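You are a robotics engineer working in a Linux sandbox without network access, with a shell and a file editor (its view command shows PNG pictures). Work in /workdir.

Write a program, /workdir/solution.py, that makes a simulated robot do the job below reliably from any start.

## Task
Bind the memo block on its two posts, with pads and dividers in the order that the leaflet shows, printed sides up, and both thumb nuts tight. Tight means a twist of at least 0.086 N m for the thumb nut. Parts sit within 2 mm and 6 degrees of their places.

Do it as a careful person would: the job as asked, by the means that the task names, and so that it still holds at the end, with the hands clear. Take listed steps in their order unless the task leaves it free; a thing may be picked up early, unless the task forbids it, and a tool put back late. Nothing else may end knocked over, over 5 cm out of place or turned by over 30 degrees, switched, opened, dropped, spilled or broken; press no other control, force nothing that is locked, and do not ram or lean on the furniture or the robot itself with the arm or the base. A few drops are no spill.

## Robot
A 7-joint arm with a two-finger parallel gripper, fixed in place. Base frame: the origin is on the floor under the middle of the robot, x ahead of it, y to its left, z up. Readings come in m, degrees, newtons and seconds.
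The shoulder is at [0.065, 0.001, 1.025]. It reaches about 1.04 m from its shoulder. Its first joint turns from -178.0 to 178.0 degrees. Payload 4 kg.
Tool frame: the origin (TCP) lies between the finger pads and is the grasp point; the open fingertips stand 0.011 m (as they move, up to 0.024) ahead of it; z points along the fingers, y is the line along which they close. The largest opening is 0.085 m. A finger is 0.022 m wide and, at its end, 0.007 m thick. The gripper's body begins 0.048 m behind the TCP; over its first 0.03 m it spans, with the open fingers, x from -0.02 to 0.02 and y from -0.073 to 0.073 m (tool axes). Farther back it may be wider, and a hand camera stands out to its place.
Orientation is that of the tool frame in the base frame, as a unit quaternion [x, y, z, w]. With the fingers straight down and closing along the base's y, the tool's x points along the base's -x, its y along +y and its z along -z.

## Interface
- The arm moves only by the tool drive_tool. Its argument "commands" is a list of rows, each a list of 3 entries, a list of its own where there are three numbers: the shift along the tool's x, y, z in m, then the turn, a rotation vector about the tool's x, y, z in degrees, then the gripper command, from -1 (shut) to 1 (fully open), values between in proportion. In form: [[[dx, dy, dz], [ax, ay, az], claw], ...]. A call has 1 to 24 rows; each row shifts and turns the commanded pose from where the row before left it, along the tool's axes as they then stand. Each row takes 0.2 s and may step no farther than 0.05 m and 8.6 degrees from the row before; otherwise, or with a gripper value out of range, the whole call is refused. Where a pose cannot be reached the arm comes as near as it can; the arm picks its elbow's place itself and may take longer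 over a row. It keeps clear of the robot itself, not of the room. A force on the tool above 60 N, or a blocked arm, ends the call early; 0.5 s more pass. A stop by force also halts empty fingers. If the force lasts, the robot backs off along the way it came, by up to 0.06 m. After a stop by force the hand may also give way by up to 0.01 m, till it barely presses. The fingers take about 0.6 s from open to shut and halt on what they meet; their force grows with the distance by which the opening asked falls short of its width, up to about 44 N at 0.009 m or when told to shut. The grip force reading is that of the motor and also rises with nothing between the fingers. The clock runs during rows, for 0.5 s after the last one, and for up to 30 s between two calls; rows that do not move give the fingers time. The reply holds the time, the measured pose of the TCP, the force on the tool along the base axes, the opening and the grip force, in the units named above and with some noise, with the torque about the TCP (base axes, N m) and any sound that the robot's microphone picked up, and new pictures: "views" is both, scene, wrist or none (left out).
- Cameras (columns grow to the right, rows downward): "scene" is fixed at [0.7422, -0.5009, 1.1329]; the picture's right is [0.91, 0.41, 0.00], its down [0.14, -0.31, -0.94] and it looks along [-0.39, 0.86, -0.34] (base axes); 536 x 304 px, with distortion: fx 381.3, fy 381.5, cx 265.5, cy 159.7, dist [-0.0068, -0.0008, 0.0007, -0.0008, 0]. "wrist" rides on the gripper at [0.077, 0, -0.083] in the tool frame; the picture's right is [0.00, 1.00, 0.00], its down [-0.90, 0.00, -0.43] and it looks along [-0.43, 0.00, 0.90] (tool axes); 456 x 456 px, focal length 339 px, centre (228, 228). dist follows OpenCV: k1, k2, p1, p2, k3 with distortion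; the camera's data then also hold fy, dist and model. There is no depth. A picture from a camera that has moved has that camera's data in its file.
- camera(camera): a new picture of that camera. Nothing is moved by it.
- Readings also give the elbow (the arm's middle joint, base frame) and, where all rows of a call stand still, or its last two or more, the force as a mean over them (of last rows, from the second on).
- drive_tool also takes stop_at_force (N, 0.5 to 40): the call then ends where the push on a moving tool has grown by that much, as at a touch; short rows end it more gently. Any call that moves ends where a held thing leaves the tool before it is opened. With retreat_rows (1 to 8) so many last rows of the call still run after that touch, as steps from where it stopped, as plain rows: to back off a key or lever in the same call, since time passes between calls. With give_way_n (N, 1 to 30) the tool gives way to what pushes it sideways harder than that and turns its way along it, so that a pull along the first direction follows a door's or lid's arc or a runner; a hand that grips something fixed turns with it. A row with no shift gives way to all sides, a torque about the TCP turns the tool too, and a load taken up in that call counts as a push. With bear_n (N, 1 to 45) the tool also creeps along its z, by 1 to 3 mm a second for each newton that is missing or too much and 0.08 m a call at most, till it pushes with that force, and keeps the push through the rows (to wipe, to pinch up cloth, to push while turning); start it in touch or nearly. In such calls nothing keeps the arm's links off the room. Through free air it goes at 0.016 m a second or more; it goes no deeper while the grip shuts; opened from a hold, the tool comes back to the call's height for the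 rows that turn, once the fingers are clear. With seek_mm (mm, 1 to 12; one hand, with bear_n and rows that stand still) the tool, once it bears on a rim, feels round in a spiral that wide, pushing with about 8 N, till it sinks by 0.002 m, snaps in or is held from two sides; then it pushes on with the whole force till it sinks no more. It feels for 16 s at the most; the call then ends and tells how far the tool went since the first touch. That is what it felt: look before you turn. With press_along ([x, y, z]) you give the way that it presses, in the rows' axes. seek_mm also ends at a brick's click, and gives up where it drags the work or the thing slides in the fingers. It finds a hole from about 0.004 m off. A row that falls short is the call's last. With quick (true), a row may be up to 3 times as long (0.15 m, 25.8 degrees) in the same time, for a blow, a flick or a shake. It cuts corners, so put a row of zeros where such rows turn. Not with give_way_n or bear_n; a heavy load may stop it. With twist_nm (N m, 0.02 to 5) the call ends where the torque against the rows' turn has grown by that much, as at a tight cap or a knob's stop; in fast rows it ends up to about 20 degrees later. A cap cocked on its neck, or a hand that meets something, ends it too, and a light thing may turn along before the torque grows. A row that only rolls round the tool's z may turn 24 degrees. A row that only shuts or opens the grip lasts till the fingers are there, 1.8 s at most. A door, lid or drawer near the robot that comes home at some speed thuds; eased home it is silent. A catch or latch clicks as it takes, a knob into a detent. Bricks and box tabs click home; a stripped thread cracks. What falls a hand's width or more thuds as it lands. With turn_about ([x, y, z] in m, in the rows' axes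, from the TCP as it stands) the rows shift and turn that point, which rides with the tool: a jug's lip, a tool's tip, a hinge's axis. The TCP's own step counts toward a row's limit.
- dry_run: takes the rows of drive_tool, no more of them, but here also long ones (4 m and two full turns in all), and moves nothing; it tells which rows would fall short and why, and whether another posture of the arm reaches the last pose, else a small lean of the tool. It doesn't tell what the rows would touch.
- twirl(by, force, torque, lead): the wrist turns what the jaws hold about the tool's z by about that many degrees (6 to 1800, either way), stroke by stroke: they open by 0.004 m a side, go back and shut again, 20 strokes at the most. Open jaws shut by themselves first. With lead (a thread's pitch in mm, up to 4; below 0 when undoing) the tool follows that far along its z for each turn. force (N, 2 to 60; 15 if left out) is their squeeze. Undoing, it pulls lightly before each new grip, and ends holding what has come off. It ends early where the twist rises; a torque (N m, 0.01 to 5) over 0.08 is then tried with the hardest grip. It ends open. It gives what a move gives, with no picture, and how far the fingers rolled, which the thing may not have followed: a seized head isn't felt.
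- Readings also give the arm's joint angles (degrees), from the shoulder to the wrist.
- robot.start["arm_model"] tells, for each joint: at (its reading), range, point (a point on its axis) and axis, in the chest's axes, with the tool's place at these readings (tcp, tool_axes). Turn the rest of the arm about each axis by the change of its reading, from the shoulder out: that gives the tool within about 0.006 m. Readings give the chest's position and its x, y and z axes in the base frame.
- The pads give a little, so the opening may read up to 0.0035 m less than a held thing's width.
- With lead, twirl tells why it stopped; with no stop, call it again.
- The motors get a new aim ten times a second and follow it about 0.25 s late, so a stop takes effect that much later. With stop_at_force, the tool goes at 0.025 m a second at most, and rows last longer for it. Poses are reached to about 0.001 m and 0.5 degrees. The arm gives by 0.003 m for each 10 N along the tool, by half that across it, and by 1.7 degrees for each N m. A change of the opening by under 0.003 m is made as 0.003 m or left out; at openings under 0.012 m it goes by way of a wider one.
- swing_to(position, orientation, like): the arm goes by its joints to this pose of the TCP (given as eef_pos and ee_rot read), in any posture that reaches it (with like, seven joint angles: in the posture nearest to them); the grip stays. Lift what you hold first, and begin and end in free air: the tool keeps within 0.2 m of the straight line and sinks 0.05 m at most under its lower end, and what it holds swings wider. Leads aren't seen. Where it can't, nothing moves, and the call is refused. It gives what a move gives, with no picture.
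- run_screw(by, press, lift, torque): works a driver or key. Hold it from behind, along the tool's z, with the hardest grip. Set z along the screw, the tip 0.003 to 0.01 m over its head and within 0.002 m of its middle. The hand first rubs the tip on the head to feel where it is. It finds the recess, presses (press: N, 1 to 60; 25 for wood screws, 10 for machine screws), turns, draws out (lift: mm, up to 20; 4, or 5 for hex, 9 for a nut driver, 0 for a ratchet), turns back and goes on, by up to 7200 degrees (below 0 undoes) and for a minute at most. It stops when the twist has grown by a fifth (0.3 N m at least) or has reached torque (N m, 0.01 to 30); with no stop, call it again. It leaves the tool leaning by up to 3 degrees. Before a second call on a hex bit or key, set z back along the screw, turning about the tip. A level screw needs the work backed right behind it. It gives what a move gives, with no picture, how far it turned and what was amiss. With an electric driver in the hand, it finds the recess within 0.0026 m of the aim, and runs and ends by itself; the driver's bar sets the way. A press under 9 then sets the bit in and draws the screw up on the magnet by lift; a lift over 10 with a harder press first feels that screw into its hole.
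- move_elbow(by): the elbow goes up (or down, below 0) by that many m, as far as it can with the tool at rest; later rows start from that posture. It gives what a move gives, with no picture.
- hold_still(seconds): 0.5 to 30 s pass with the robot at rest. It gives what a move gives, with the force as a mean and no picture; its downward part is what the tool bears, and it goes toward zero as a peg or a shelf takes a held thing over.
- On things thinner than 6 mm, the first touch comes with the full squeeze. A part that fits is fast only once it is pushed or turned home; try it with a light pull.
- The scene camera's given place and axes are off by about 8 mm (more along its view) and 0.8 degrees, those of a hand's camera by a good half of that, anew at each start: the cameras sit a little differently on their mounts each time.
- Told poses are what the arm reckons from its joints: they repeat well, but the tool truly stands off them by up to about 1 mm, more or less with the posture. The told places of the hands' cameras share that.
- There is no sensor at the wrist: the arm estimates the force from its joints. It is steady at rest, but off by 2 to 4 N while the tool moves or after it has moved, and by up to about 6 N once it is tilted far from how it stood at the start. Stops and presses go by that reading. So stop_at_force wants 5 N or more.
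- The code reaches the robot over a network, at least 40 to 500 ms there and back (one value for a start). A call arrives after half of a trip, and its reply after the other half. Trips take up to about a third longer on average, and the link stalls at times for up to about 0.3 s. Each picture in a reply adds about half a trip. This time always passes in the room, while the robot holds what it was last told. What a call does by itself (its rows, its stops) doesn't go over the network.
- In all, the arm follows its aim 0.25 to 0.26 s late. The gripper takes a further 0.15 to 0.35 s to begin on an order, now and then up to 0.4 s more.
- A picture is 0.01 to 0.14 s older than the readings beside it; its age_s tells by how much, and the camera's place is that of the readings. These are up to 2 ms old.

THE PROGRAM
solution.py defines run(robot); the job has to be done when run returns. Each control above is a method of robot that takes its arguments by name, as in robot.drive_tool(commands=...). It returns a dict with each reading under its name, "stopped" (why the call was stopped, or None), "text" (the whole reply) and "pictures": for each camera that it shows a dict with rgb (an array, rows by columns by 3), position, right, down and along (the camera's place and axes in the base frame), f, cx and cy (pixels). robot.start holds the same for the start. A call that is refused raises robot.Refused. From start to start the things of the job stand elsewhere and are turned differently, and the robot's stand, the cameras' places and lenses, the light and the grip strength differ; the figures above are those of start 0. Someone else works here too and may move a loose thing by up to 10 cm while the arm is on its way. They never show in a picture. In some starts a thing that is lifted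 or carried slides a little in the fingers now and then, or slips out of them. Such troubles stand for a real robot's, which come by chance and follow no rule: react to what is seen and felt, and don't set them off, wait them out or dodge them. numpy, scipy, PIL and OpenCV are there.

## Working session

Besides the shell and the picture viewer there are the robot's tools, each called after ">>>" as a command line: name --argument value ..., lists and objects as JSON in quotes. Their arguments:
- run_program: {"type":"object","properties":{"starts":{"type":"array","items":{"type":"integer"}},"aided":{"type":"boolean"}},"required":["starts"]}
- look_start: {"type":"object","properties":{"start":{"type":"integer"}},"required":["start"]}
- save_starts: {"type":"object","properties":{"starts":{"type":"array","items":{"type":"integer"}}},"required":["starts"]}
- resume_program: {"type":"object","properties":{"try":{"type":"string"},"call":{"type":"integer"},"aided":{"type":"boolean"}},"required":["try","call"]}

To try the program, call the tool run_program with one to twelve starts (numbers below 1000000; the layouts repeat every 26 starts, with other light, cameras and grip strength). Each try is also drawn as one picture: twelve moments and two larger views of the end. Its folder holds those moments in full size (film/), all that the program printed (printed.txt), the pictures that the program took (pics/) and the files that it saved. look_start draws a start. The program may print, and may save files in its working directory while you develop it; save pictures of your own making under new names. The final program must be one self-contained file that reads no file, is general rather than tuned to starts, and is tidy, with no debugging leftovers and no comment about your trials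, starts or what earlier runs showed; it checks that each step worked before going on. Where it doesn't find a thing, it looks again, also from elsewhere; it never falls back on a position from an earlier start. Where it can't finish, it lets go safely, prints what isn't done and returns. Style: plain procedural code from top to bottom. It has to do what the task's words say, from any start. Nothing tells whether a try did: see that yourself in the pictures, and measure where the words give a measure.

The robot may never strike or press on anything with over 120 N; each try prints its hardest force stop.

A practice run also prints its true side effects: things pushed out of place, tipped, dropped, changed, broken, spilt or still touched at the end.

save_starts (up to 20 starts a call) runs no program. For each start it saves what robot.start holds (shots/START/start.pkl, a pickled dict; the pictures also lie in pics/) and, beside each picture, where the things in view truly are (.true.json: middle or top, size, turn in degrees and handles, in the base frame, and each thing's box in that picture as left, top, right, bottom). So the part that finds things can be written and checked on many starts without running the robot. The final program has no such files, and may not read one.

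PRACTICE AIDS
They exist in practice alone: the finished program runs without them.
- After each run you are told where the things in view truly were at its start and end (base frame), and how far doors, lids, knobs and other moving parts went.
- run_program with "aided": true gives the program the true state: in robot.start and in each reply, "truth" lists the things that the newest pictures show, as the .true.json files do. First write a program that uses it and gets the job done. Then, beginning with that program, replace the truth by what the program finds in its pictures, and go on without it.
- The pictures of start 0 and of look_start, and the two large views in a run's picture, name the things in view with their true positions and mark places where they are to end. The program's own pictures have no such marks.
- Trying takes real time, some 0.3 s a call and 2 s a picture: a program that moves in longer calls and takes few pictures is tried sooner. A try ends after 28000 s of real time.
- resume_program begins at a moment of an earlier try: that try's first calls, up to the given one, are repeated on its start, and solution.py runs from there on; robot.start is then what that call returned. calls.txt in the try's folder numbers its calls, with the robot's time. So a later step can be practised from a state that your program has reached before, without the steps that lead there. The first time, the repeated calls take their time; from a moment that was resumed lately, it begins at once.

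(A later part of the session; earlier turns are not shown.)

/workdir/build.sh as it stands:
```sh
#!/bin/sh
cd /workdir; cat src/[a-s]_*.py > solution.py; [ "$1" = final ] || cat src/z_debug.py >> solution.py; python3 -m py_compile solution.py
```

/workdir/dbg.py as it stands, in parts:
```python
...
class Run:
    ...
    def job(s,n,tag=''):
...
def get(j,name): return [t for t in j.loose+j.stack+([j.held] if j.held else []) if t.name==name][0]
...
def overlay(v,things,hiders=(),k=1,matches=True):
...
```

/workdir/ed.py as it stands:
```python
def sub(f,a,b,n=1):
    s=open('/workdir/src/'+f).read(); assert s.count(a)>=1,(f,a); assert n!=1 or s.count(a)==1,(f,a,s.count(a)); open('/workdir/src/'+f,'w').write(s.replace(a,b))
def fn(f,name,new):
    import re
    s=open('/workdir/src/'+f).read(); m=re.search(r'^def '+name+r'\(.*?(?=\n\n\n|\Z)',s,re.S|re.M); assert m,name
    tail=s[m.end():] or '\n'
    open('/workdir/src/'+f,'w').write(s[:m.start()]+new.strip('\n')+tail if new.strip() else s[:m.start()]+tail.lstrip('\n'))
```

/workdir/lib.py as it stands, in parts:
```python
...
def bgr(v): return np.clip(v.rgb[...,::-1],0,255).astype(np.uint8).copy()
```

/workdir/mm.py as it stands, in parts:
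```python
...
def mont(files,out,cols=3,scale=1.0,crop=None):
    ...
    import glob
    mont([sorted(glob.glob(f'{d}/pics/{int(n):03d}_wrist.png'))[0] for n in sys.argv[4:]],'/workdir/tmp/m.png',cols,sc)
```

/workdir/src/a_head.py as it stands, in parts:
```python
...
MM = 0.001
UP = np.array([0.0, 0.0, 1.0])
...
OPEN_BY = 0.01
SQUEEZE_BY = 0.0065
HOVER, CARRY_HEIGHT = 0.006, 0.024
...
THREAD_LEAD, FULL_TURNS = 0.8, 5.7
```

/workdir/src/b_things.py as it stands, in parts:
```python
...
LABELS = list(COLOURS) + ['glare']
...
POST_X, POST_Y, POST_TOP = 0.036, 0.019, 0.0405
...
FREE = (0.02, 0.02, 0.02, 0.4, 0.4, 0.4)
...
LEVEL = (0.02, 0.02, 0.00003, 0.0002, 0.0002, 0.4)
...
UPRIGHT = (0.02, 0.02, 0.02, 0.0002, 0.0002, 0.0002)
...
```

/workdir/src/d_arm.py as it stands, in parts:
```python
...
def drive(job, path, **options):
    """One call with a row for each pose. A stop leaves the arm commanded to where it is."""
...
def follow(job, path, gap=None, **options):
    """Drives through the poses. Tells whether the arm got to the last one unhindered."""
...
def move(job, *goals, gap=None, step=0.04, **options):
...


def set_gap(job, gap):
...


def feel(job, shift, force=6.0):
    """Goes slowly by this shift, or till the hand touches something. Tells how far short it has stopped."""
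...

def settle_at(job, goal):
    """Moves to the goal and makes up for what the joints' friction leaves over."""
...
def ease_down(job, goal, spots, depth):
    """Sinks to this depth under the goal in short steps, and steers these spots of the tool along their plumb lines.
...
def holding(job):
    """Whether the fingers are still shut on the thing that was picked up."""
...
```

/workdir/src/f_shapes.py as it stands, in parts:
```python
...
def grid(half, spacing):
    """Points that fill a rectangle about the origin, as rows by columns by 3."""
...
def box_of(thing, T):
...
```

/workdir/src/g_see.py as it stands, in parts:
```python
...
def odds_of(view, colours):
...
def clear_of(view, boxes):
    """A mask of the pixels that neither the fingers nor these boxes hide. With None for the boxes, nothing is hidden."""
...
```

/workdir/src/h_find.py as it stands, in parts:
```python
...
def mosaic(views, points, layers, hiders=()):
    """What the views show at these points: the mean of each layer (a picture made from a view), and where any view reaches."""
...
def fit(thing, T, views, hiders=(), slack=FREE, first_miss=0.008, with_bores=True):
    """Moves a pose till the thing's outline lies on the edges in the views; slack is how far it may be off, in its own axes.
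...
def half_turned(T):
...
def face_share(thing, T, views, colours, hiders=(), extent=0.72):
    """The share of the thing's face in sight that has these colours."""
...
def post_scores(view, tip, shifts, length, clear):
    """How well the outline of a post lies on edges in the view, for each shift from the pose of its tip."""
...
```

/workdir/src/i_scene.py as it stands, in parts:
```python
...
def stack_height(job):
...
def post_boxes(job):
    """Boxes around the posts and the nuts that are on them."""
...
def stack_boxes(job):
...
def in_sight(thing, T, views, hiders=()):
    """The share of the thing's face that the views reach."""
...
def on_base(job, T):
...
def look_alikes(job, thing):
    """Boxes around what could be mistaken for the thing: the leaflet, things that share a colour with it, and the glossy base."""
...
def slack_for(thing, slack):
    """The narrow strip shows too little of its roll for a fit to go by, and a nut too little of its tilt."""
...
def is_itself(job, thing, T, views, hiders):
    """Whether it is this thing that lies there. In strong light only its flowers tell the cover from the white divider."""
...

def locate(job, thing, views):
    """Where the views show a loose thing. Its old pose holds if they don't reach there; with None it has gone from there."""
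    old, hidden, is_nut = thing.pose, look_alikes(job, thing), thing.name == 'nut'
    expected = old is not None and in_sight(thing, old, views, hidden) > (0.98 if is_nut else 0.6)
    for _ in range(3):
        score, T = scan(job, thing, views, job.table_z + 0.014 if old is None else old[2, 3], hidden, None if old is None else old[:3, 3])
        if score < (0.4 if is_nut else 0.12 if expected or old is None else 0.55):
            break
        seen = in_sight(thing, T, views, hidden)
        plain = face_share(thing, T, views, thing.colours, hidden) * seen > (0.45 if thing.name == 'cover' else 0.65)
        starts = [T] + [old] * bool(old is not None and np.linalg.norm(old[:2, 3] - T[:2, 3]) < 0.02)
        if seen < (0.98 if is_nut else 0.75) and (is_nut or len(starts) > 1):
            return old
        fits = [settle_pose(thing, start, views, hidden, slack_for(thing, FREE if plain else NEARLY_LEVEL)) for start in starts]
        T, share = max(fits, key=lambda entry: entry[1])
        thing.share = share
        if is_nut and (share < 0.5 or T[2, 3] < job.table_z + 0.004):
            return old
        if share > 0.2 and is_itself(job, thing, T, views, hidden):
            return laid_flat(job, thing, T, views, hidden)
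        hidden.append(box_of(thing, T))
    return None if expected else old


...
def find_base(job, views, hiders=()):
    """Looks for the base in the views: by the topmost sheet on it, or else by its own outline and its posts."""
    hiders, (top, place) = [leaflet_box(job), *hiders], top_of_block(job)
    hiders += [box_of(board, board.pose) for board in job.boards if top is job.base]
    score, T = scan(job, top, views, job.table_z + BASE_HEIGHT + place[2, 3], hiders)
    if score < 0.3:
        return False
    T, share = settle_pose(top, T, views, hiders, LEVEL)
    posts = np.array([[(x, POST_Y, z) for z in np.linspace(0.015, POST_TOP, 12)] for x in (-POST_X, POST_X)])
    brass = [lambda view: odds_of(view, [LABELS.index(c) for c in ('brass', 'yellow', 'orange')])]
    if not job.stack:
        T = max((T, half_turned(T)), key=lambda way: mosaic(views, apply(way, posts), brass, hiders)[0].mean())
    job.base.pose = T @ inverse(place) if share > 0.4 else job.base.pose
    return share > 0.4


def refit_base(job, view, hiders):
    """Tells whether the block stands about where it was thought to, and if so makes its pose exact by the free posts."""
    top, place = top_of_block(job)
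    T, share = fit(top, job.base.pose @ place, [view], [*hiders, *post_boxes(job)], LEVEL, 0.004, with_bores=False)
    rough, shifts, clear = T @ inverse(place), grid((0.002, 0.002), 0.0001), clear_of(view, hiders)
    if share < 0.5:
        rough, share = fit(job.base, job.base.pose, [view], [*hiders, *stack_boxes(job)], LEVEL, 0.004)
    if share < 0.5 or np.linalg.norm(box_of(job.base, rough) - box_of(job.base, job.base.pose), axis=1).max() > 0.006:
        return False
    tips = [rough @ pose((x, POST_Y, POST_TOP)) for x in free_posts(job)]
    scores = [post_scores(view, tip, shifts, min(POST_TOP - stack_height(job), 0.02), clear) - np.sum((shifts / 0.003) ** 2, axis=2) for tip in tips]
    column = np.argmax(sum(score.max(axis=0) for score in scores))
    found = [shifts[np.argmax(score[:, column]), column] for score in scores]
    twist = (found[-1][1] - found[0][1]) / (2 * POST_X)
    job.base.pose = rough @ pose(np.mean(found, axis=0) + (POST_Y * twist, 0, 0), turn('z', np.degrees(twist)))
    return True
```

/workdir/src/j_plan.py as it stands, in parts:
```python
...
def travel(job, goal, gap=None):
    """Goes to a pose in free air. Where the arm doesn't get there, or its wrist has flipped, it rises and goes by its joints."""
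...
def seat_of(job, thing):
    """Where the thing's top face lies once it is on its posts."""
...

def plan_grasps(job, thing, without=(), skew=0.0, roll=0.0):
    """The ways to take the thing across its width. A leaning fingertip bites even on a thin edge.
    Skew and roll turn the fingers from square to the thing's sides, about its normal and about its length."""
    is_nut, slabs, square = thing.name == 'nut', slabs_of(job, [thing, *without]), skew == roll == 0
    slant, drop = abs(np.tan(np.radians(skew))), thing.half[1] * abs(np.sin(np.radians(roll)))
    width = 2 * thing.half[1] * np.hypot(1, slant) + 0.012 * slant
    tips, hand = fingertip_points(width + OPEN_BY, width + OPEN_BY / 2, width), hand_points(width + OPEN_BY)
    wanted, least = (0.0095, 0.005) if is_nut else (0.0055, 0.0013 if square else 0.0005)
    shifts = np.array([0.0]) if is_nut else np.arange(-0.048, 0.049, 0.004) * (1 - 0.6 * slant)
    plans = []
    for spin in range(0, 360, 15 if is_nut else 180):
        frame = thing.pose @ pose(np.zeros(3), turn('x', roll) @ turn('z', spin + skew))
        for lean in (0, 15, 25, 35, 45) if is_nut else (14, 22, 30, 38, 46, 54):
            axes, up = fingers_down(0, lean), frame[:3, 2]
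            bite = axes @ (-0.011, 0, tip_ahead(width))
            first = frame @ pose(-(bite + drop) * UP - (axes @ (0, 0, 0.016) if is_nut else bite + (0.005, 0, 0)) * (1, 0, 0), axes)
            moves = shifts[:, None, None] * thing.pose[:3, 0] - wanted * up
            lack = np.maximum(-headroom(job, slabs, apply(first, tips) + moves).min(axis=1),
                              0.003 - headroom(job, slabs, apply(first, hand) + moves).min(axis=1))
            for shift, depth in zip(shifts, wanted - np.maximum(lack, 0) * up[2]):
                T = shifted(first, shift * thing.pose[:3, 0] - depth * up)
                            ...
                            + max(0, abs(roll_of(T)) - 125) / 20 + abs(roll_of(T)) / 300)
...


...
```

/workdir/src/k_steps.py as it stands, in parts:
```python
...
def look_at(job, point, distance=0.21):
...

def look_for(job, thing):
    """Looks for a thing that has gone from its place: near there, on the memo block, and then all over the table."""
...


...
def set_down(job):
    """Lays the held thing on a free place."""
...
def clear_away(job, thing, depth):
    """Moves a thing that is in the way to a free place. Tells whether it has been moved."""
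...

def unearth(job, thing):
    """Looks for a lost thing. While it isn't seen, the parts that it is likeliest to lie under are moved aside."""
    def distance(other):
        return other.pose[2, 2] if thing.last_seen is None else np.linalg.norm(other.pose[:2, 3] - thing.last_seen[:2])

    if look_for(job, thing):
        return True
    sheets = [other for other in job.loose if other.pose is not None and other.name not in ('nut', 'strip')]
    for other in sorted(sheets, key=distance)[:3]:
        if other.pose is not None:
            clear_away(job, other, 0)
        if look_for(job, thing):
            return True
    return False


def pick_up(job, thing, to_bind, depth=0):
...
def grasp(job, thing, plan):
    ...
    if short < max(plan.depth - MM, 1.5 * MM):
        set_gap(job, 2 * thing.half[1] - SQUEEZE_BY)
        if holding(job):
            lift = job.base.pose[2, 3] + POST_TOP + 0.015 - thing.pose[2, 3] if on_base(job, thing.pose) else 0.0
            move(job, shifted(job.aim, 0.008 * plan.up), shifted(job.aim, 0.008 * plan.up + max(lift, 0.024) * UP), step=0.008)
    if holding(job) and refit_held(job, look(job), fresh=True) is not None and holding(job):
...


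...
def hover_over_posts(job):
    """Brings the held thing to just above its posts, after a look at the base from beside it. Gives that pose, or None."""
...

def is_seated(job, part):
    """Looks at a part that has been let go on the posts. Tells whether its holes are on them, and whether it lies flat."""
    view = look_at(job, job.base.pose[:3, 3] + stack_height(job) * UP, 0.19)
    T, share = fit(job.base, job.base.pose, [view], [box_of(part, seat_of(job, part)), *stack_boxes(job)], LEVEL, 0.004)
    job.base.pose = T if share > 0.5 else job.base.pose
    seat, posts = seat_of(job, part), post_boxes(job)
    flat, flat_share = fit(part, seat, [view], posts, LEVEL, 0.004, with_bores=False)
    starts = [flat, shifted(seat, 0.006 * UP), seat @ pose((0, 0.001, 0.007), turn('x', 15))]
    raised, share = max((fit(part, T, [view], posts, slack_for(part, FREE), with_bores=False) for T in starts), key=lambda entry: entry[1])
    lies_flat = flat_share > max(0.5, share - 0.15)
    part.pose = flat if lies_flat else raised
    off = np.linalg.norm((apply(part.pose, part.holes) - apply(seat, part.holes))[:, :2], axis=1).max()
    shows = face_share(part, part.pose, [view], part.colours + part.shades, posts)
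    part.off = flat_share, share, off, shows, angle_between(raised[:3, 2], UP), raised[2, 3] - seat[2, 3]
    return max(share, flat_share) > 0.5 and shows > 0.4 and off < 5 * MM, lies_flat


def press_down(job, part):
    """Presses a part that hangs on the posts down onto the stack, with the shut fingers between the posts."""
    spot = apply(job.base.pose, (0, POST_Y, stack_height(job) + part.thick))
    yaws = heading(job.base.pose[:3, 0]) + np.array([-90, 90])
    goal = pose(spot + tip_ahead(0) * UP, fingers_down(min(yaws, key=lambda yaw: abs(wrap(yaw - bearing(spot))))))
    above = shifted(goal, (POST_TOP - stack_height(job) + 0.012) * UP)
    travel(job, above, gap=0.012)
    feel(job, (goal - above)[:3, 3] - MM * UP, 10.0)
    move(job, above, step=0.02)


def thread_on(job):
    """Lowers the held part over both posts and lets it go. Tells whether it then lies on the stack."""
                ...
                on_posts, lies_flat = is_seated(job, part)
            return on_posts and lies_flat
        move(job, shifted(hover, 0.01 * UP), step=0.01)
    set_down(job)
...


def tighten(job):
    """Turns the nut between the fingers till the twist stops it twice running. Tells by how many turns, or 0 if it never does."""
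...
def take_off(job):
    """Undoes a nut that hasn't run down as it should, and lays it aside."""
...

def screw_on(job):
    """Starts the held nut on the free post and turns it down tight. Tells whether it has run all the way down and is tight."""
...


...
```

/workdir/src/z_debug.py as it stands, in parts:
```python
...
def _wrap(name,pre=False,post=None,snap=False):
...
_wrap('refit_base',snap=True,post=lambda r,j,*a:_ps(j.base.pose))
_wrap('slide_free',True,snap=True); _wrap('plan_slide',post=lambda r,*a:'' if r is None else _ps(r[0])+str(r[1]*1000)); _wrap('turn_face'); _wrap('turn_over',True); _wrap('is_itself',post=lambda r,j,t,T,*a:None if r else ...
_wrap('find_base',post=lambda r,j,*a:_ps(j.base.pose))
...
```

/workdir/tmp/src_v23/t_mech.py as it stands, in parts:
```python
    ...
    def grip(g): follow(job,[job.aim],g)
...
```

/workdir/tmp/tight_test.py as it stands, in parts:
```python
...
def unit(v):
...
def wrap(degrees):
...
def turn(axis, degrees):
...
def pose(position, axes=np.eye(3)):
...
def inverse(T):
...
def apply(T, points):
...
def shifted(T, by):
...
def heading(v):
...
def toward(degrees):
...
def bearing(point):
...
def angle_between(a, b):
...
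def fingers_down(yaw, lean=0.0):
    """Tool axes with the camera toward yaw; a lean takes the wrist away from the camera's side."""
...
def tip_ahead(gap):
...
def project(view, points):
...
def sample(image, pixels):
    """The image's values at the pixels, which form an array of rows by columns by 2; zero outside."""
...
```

```bash
cd /workdir && python3 - <<'P'
from ed import *
sub('i_scene.py','''    if not job.stack:
        T = max((T, half_turned(T)), key=lambda way: mosaic(views, apply(way, posts), brass, hiders)[0].mean())
''','''    T = max((T, half_turned(T)), key=lambda way: way[:3, 0] @ job.base.pose[:3, 0] if job.stack
            else mosaic(views, apply(way, posts), brass, hiders)[0].mean())
''')
sub('k_steps.py','''        set_gap(job, 2 * thing.half[1] - SQUEEZE_BY)
        if holding(job):
''','''        set_gap(job, 2 * thing.half[1] - SQUEEZE_BY)
        job.grip = inverse(job.tool) @ thing.pose
        if holding(job):
''')
fn('k_steps.py','is_seated','''
def is_seated(job, part):
    """Looks at a part that has been let go on the posts. Tells whether it is on them, and whether it lies flat (None if glare hides that)."""
    view = look_at(job, job.base.pose[:3, 3] + stack_height(job) * UP, 0.19)
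    T, share = fit(job.base, job.base.pose, [view], [box_of(part, seat_of(job, part)), *stack_boxes(job)], LEVEL, 0.004)
    job.base.pose = T if share > 0.5 else job.base.pose
    seat, posts = seat_of(job, part), post_boxes(job)
    flat, flat_share = fit(part, seat, [view], posts, LEVEL, 0.004, with_bores=False)
    starts = [flat, shifted(seat, 0.006 * UP), seat @ pose((0, 0.001, 0.007), turn('x', 15))]
    raised, share = max((fit(part, T, [view], posts, slack_for(part, FREE), with_bores=False) for T in starts), key=lambda entry: entry[1])
    lies_flat = True if flat_share > max(0.5, share - 0.15) else False if share > 0.7 else None
    part.pose = {True: flat, False: raised, None: seat}[lies_flat]
    off = np.linalg.norm((apply(part.pose, part.holes) - apply(seat, part.holes))[:, :2], axis=1).max()
    shows = face_share(part, part.pose, [view], part.colours + [LABELS.index('glare')], posts)
    part.off = flat_share, share, off, shows, angle_between(raised[:3, 2], UP), raised[2, 3] - seat[2, 3]
    return shows > 0.2 and off < 5 * MM, lies_flat
''')
fn('k_steps.py','press_down','''
def press_down(job, part):
    """Presses a part that hangs on the posts down onto the stack, with the shut fingers between the posts, nearer its higher end."""
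    higher = np.sign(part.pose[2, 0] * (part.pose[:3, 0] @ job.base.pose[:3, 0]))
    spot = apply(job.base.pose, (0.015 * higher, POST_Y, stack_height(job) + part.thick))
    yaws = heading(job.base.pose[:3, 0]) + np.array([-90, 90])
    goal = pose(spot + tip_ahead(0) * UP, fingers_down(min(yaws, key=lambda yaw: abs(wrap(yaw - bearing(spot))))))
    above = shifted(goal, (POST_TOP - stack_height(job) + 0.012) * UP)
    if travel(job, above, gap=0.012):
        feel(job, (goal - above)[:3, 3] - 0.003 * UP, 14.0)
        move(job, above, step=0.02)
''')
sub('k_steps.py','''            return on_posts and lies_flat
''','''            return on_posts and lies_flat is not False
''')
P
python3 - <<'P'
from dbg import *
import mm
r=Run('035_start117')
print([ (t,n) for t,n,_ in r.S['snaps'] if n>=124])
j=r.job(124,'look_for'); nut=get(j,'nut'); 
j.base.pose=half_turned(j.base.pose)
ims=[]
for n in (125,126,127,128,129,130):
    v=r.view(n,j); ims.append(bgr(v))
    o=odds_of(v,[LABELS.index(c) for c in('brass','yellow')]); ims.append(cv2.cvtColor((o*255).astype(np.uint8),cv2.COLOR_GRAY2BGR))
mm.mont(ims[:8],'tmp/m.png',4,1.0)
P
```

```text
[('refit_held ', 124), ('set_down ', 124), ('look_for nut', 124)]
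```

View /workdir/tmp/m.png

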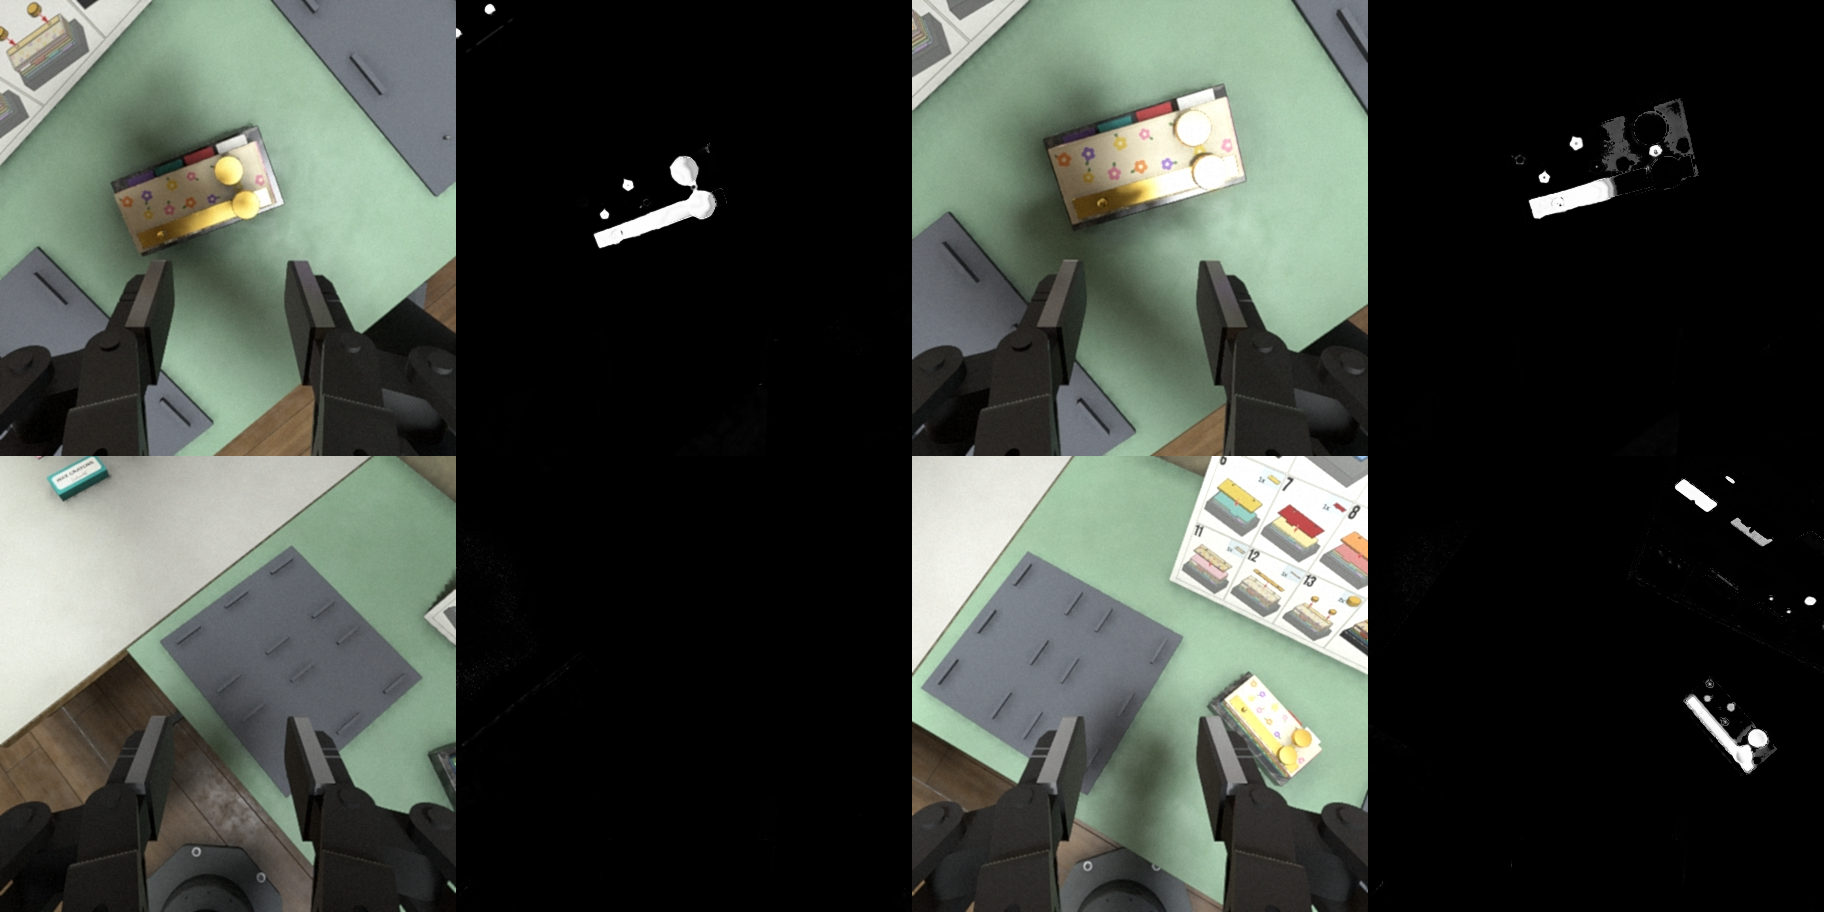

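```bash
cd /workdir && python3 - <<'P'
from ed import *
fn('h_find.py','post_scores','''
def outline_scores(view, T, outline, shifts, clear):
    """How well an outline (points and their normals) lies on edges in the view, for each shift from the pose T."""
    points, normals = outline[:, :3], outline[:, 3:]
    along = unit(project(view, apply(T, points + np.cross(UP, normals) * MM)) - project(view, apply(T, points)))
    pixels, across = project(view, apply(T, points + shifts.reshape(-1, 1, 3))), 0.7 * along[:, ::-1] * [-1, 1]
    slope = np.linalg.norm(sample(view.rgb, pixels + across) - sample(view.rgb, pixels - across), axis=2)
    return np.mean(np.sqrt(slope) * sample(clear, pixels), axis=1).reshape(shifts.shape[:2])


def post_outline(view, tip, length):
    """The outline that the upper end of a post has in the view, in the axes of its tip."""
    away = heading(apply(inverse(tip), view.camera[:3, 3])) + 180
    spots = [(0.0017, 0, angle) for angle in range(0, 360, 45)] + [(0.0025, 0.001, away + angle) for angle in range(-80, 81, 10)]
    spots += [(0.0025, down, away + angle) for angle in (-90, 90) for down in np.linspace(0.001, length - 0.001, 10)]
    return np.array([(*(radius * toward(angle) - down * UP), *toward(angle)) for radius, down, angle in spots])
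''')
sub('i_scene.py','''    scores = [post_scores(view, tip, shifts, min(POST_TOP - stack_height(job), 0.02), clear) - np.sum((shifts / 0.003) ** 2, axis=2) for tip in tips]
''','''    length, unlikely = min(POST_TOP - stack_height(job), 0.02), np.sum((shifts / 0.003) ** 2, axis=2)
    scores = [outline_scores(view, tip, post_outline(view, tip, length), shifts, clear) - unlikely for tip in tips]
''')
sub('i_scene.py','''def locate(job, thing, views):
    """Where the views show a loose thing. Its old pose holds if they don't reach there; with None it has gone from there."""
    old, hidden, is_nut = thing.pose, look_alikes(job, thing), thing.name == 'nut'
''','''def locate_on_block(job, nut, view):
    """Where a nut stands on the stack, or None. It has the colours of the cover and the strip, so its round edge has to tell."""
    hidden, shifts = [box for x, box in zip((-POST_X, POST_X), post_boxes(job)) if x in job.nuts_on], grid((0.066, 0.034), MM)
    level = pose((*job.base.pose[:2, 3], nut.pose[2, 3]), job.base.pose[:3, :3])
    scores = outline_scores(view, level, nut.rim, shifts, clear_of(view, hidden))
    T, share = fit(nut, level @ pose(shifts.reshape(-1, 3)[np.argmax(scores)]), [view], hidden, UPRIGHT, 0.002)
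    nut.share = share
    return T if share > 0.7 and in_sight(nut, T, [view], hidden) > 0.6 else None


def locate(job, thing, views):
    """Where the views show a loose thing. Its old pose holds if they don't reach there; with None it has gone from there."""
    old, hidden, is_nut = thing.pose, look_alikes(job, thing), thing.name == 'nut'
    if is_nut and old is not None and on_base(job, old):
        return locate_on_block(job, thing, views[-1]) if in_sight(thing, old, views[-1:]) > 0.9 else old
''')
P
python3 - <<'P'
from dbg import *
import mm
r=Run('035_start117')
j=r.job(124,'look_for'); nut=get(j,'nut'); 
j.base.pose=half_turned(j.base.pose)
ims=[]
for n in (125,126,128,122,123,124,117,118):
    v=r.view(n,j)
    if n<120: j.nuts_on=[]; j.base.pose=r.job(118,'refit_held').base.pose
    for h in (0,.004,.008):
        nut.pose=j.base.pose@pose((0,0,stack_height(j)+.013+h))
        T=locate_on_block(j,nut,v); print(n,h,round(nut.share,2),None if T is None else T[:3,3]*1000)
    ims.append(overlay(v,[(nut,T)]))
# negatives: other runs, views of strip on block
for s in (115,119,120,121,122,124,126,127,128,110):
    r=Run('035_start%d'%s)
    for t,n,_ in r.S['snaps']:
        if t=='is_seated strip':
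            j=r.job(n,t); j.stack.append(get(j,'strip')); v=r.view(n+1,j); nut=get(j,'nut')
            nut.pose=j.base.pose@pose((0,0,stack_height(j)+.013)); T=locate_on_block(j,nut,v); print(s,round(nut.share,2),T is not None,end='; ')
P
```

```text
125 0 1.0 [386.48 418.94 808.38]
125 0.004 1.0 [386.48 418.94 808.48]
125 0.008 1.0 [386.48 418.94 808.61]
126 0 1.0 [387.06 418.59 806.57]
126 0.004 1.0 [387.05 418.6  806.63]
126 0.008 1.0 [387.05 418.61 806.68]
128 0 0.94 [382.89 419.22 815.73]
128 0.004 0.97 [381.78 419.32 817.89]
128 0.008 0.94 [381.09 419.38 819.24]
122 0 0.32 None
122 0.004 0.0 None
122 0.008 0.25 None
123 0 0.2 None
123 0.004 0.0 None
123 0.008 0.21 None
124 0 0.26 None
124 0.004 0.26 None
124 0.008 0.49 None
117 0 0.38 None
117 0.004 0.38 None
117 0.008 0.46 None
118 0 0.93 [370.8  410.27 823.94]
118 0.004 0.46 None
118 0.008 0.93 [370.82 410.3  823.98]
115 0.31 False; 119 0.6 False; 120 0.56 False; 121 0.52 False; 122 0.44 False; 124 0.42 False; 126 0.41 False; 127 0.52 False; 128 0.48 False; 110 0.42 False; 
```

```bash
cd /workdir && python3 - <<'P'
from ed import *
sub('i_scene.py','return T if share > 0.7 and in_sight(nut','return T if share > 0.75 and in_sight(nut')
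fn('k_steps.py','screw_on','''
def start_nut(job):
    """Lowers the held nut onto the free post; if it rests on the post's tip, rubs it round in a small spiral.
    Gives the hover pose once the nut has sunk over the tip, or else None."""
    hover = hover_over_posts(job)
    if hover is None:
        return None
    sunk, middle = ease_down(job, hover, job.grip[None, :3, 3], HOVER + 0.006), job.aim
    for k in range(20):
        if sunk > HOVER + 1.2 * MM:
            break
        drive(job, [shifted(middle, (0.7 + 0.1 * k) * MM * toward(50 * k))])
        sunk = hover[2, 3] - job.tool[2, 3]
    if HOVER + 1.2 * MM < sunk < HOVER + 0.005:
        return hover
    move(job, shifted(hover, 0.01 * UP), step=0.01)
    return None


def screw_on(job):
    """Starts the held nut on the free post and turns it down tight. Tells whether it has run all the way down and is tight."""
    hover, post = start_nut(job), pose(seat_of(job, job.held)[:3, 3])
    if hover is None:
        set_down(job)
        return False
    follow(job, [post @ pose(np.zeros(3), turn('z', -8 * k)) @ inverse(post) @ job.aim for k in range(1, 13)])
    set_gap(job, 2 * job.held.half[1] + OPEN_BY)
    settle_at(job, pose((*post[:2, 3], job.tool[2, 3] - MM), hover[:3, :3]))
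    if tighten(job) < FULL_TURNS - 2:
        take_off(job)
        return False
    job.held = None
    move(job, shifted(job.aim, 0.04 * UP), step=0.01)
    return True
''')
sub('i_scene.py','''        if share > 0.2 and is_itself(job, thing, T, views, hidden):''','''        if share > 0.2 and T[2, 3] < job.base.pose[2, 3] + POST_TOP + 0.03 and is_itself(job, thing, T, views, hidden):''')
sub('z_debug.py',"_wrap('tighten');","_wrap('tighten'); _wrap('start_nut',post=lambda r,j:'z%.1f'%(j.tool[2,3]*1000)); _wrap('locate_on_block',post=lambda r,j,t,v:'sh%.2f'%t.share);")
P
grep -n "unearth\|look_for\|pick_up .* False$\|set_down$" runs/035_start125/log.txt | head -30; grep -n "unearth\|look_for\|pick_up .* False$\|set_down$" runs/035_start120/log.txt | head -30
python3 - <<'P'
from dbg import *
import mm
for s in (125,120):
    r=Run('035_start%d'%s); n=[n for t,n,_ in r.S['snaps'] if t=='look_for teal'][0]
    j=r.job(n,'look_for teal'); t=get(j,'teal')
    print(s,n,[(o.name,(o.pose[:3,3]*1000).round(),round(angle_between(o.pose[:3,2],UP),1)) for o in j.loose if o.pose is not None])
    views=[r.view(k,j) for k in range(1,6)]
    own,seen=mosaic(views,j.points+(j.table_z+.014)*UP,[lambda v:odds_of(v,t.colours)],look_alikes(j,t))
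    b=cv2.GaussianBlur(own*j.on_table,(0,0),2); at=np.unravel_index(b.argmax(),b.shape); print(b.max(),j.points[at], np.sort(b[np.linalg.norm(j.points-j.points[at],axis=2)>.1])[-1])
P
```

```text
68:  225 v30  unearth teal
69:  225 v30   look_for teal
73:  273 v42   look_for -> False 
80:  305 v45   set_down
86:  320 v46   look_for teal
89:  378 v58   look_for -> False 
96:  415 v61   set_down
102:  426 v62   look_for teal
105:  480 v74   look_for -> False 
112:  519 v77   set_down
118:  529 v78   look_for teal
121:  580 v90   look_for -> False 
122:  580 v90  unearth -> False 
36:  138 v16   set_down
39:  141 v16  unearth blue
40:  141 v16   look_for blue
41:  144 v17   look_for -> True 
42:  144 v17  unearth -> True 
96:  320 v39  unearth teal
97:  320 v39   look_for teal
98:  371 v51   look_for -> True 
99:  371 v51  unearth -> True 
108:  409 v55   set_down
125 30 [('yellow', array([671.,  58., 759.]), np.float64(5.0)), ('orange', array([312., 576., 758.]), np.float64(0.0)), ('pink', array([  7., 617., 751.]), np.float64(9.7)), ('white', array([757., 152., 756.]), np.float64(0.0)), ('red', array([177., 444., 755.]), np.float64(0.3)), ('cover', array([752., 248., 747.]), np.float64(5.6)), ('strip', array([636.,  14., 756.]), np.float64(0.0)), ('nut', array([385., 226., 754.]), np.float64(0.0)), ('nut', array([499.,  92., 758.]), np.float64(0.0))]
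0.74161756 [0.29 0.55 0.  ] 0.0032339196
120 39 [('yellow', array([748., 179., 761.]), np.float64(0.6)), ('orange', array([291., 605., 762.]), np.float64(4.8)), ('pink', array([ 83., 701., 757.]), np.float64(0.0)), ('white', array([720., 179., 755.]), np.float64(0.0)), ('red', array([154., 489., 755.]), np.float64(0.0)), ('cover', array([539.,  83., 757.]), np.float64(8.3)), ('strip', array([581.,  57., 759.]), np.float64(3.6)), ('nut', array([512., 422., 753.]), np.float64(0.0)), ('nut', array([648., 120., 759.]), np.float64(0.0))]
0.7957019 [0.23 0.65 0.  ] 0.009370792
```

```bash
cd /workdir && python3 - <<'P'
from ed import *
fn('i_scene.py','refresh','''
def glimpse(job, thing, views):
    """Where a bit of the thing's colours peeps out, or else where it was last seen."""
    points = job.points + (job.table_z + 0.014) * UP
    own = mosaic(views, points, [lambda v: odds_of(v, thing.colours[:1])], look_alikes(job, thing))[0]
    own = cv2.GaussianBlur(own * job.on_table, (0, 0), 2)
    return points.reshape(-1, 3)[np.argmax(own)] if own.max() > 0.4 else thing.last_seen


def refresh(job, views):
    """Brings the poses of the loose things up to date."""
    for thing in job.loose:
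        thing.pose = locate(job, thing, views)
        if thing.pose is not None:
            thing.last_seen = thing.pose[:3, 3]
        elif len(views) > 1:
            thing.last_seen = glimpse(job, thing, views)
''')
fn('k_steps.py','unearth','''
def unearth(job, thing):
    """Looks for a lost thing. While it isn't seen, the sheets are moved aside, first those nearest to where it last showed."""
    if look_for(job, thing):
        return True
    sheets = [other for other in job.loose if other.pose is not None and other.name not in ('nut', 'strip')]
    for other in sorted(sheets, key=lambda other: 0 if thing.last_seen is None else np.linalg.norm(other.last_seen - thing.last_seen)):
        thing.last_seen = other.last_seen
        for _ in range(3):
            if thing.pose is not None or other.pose is None or clear_away(job, other, 0):
                break
        refresh(job, [look_at(job, thing.last_seen, 0.3)])
        if thing.pose is not None:
            return True
    return look_for(job, thing)
''')
sub('j_plan.py','''    shifts = np.array([0.0]) if is_nut''','''    if not is_nut and may_hide_another(job, thing):
        wanted = max(thing.thick - MM, 1.6 * MM)
    shifts = np.array([0.0]) if is_nut''')
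sub('j_plan.py','''def plan_grasps(job''','''def may_hide_another(job, thing):
    return any(other.pose is None and other.last_seen is not None and np.linalg.norm(other.last_seen - thing.pose[:3, 3]) < 0.07
               for other in job.loose)


def plan_grasps(job''')
P
./build.sh
```

```text
(no output)
```

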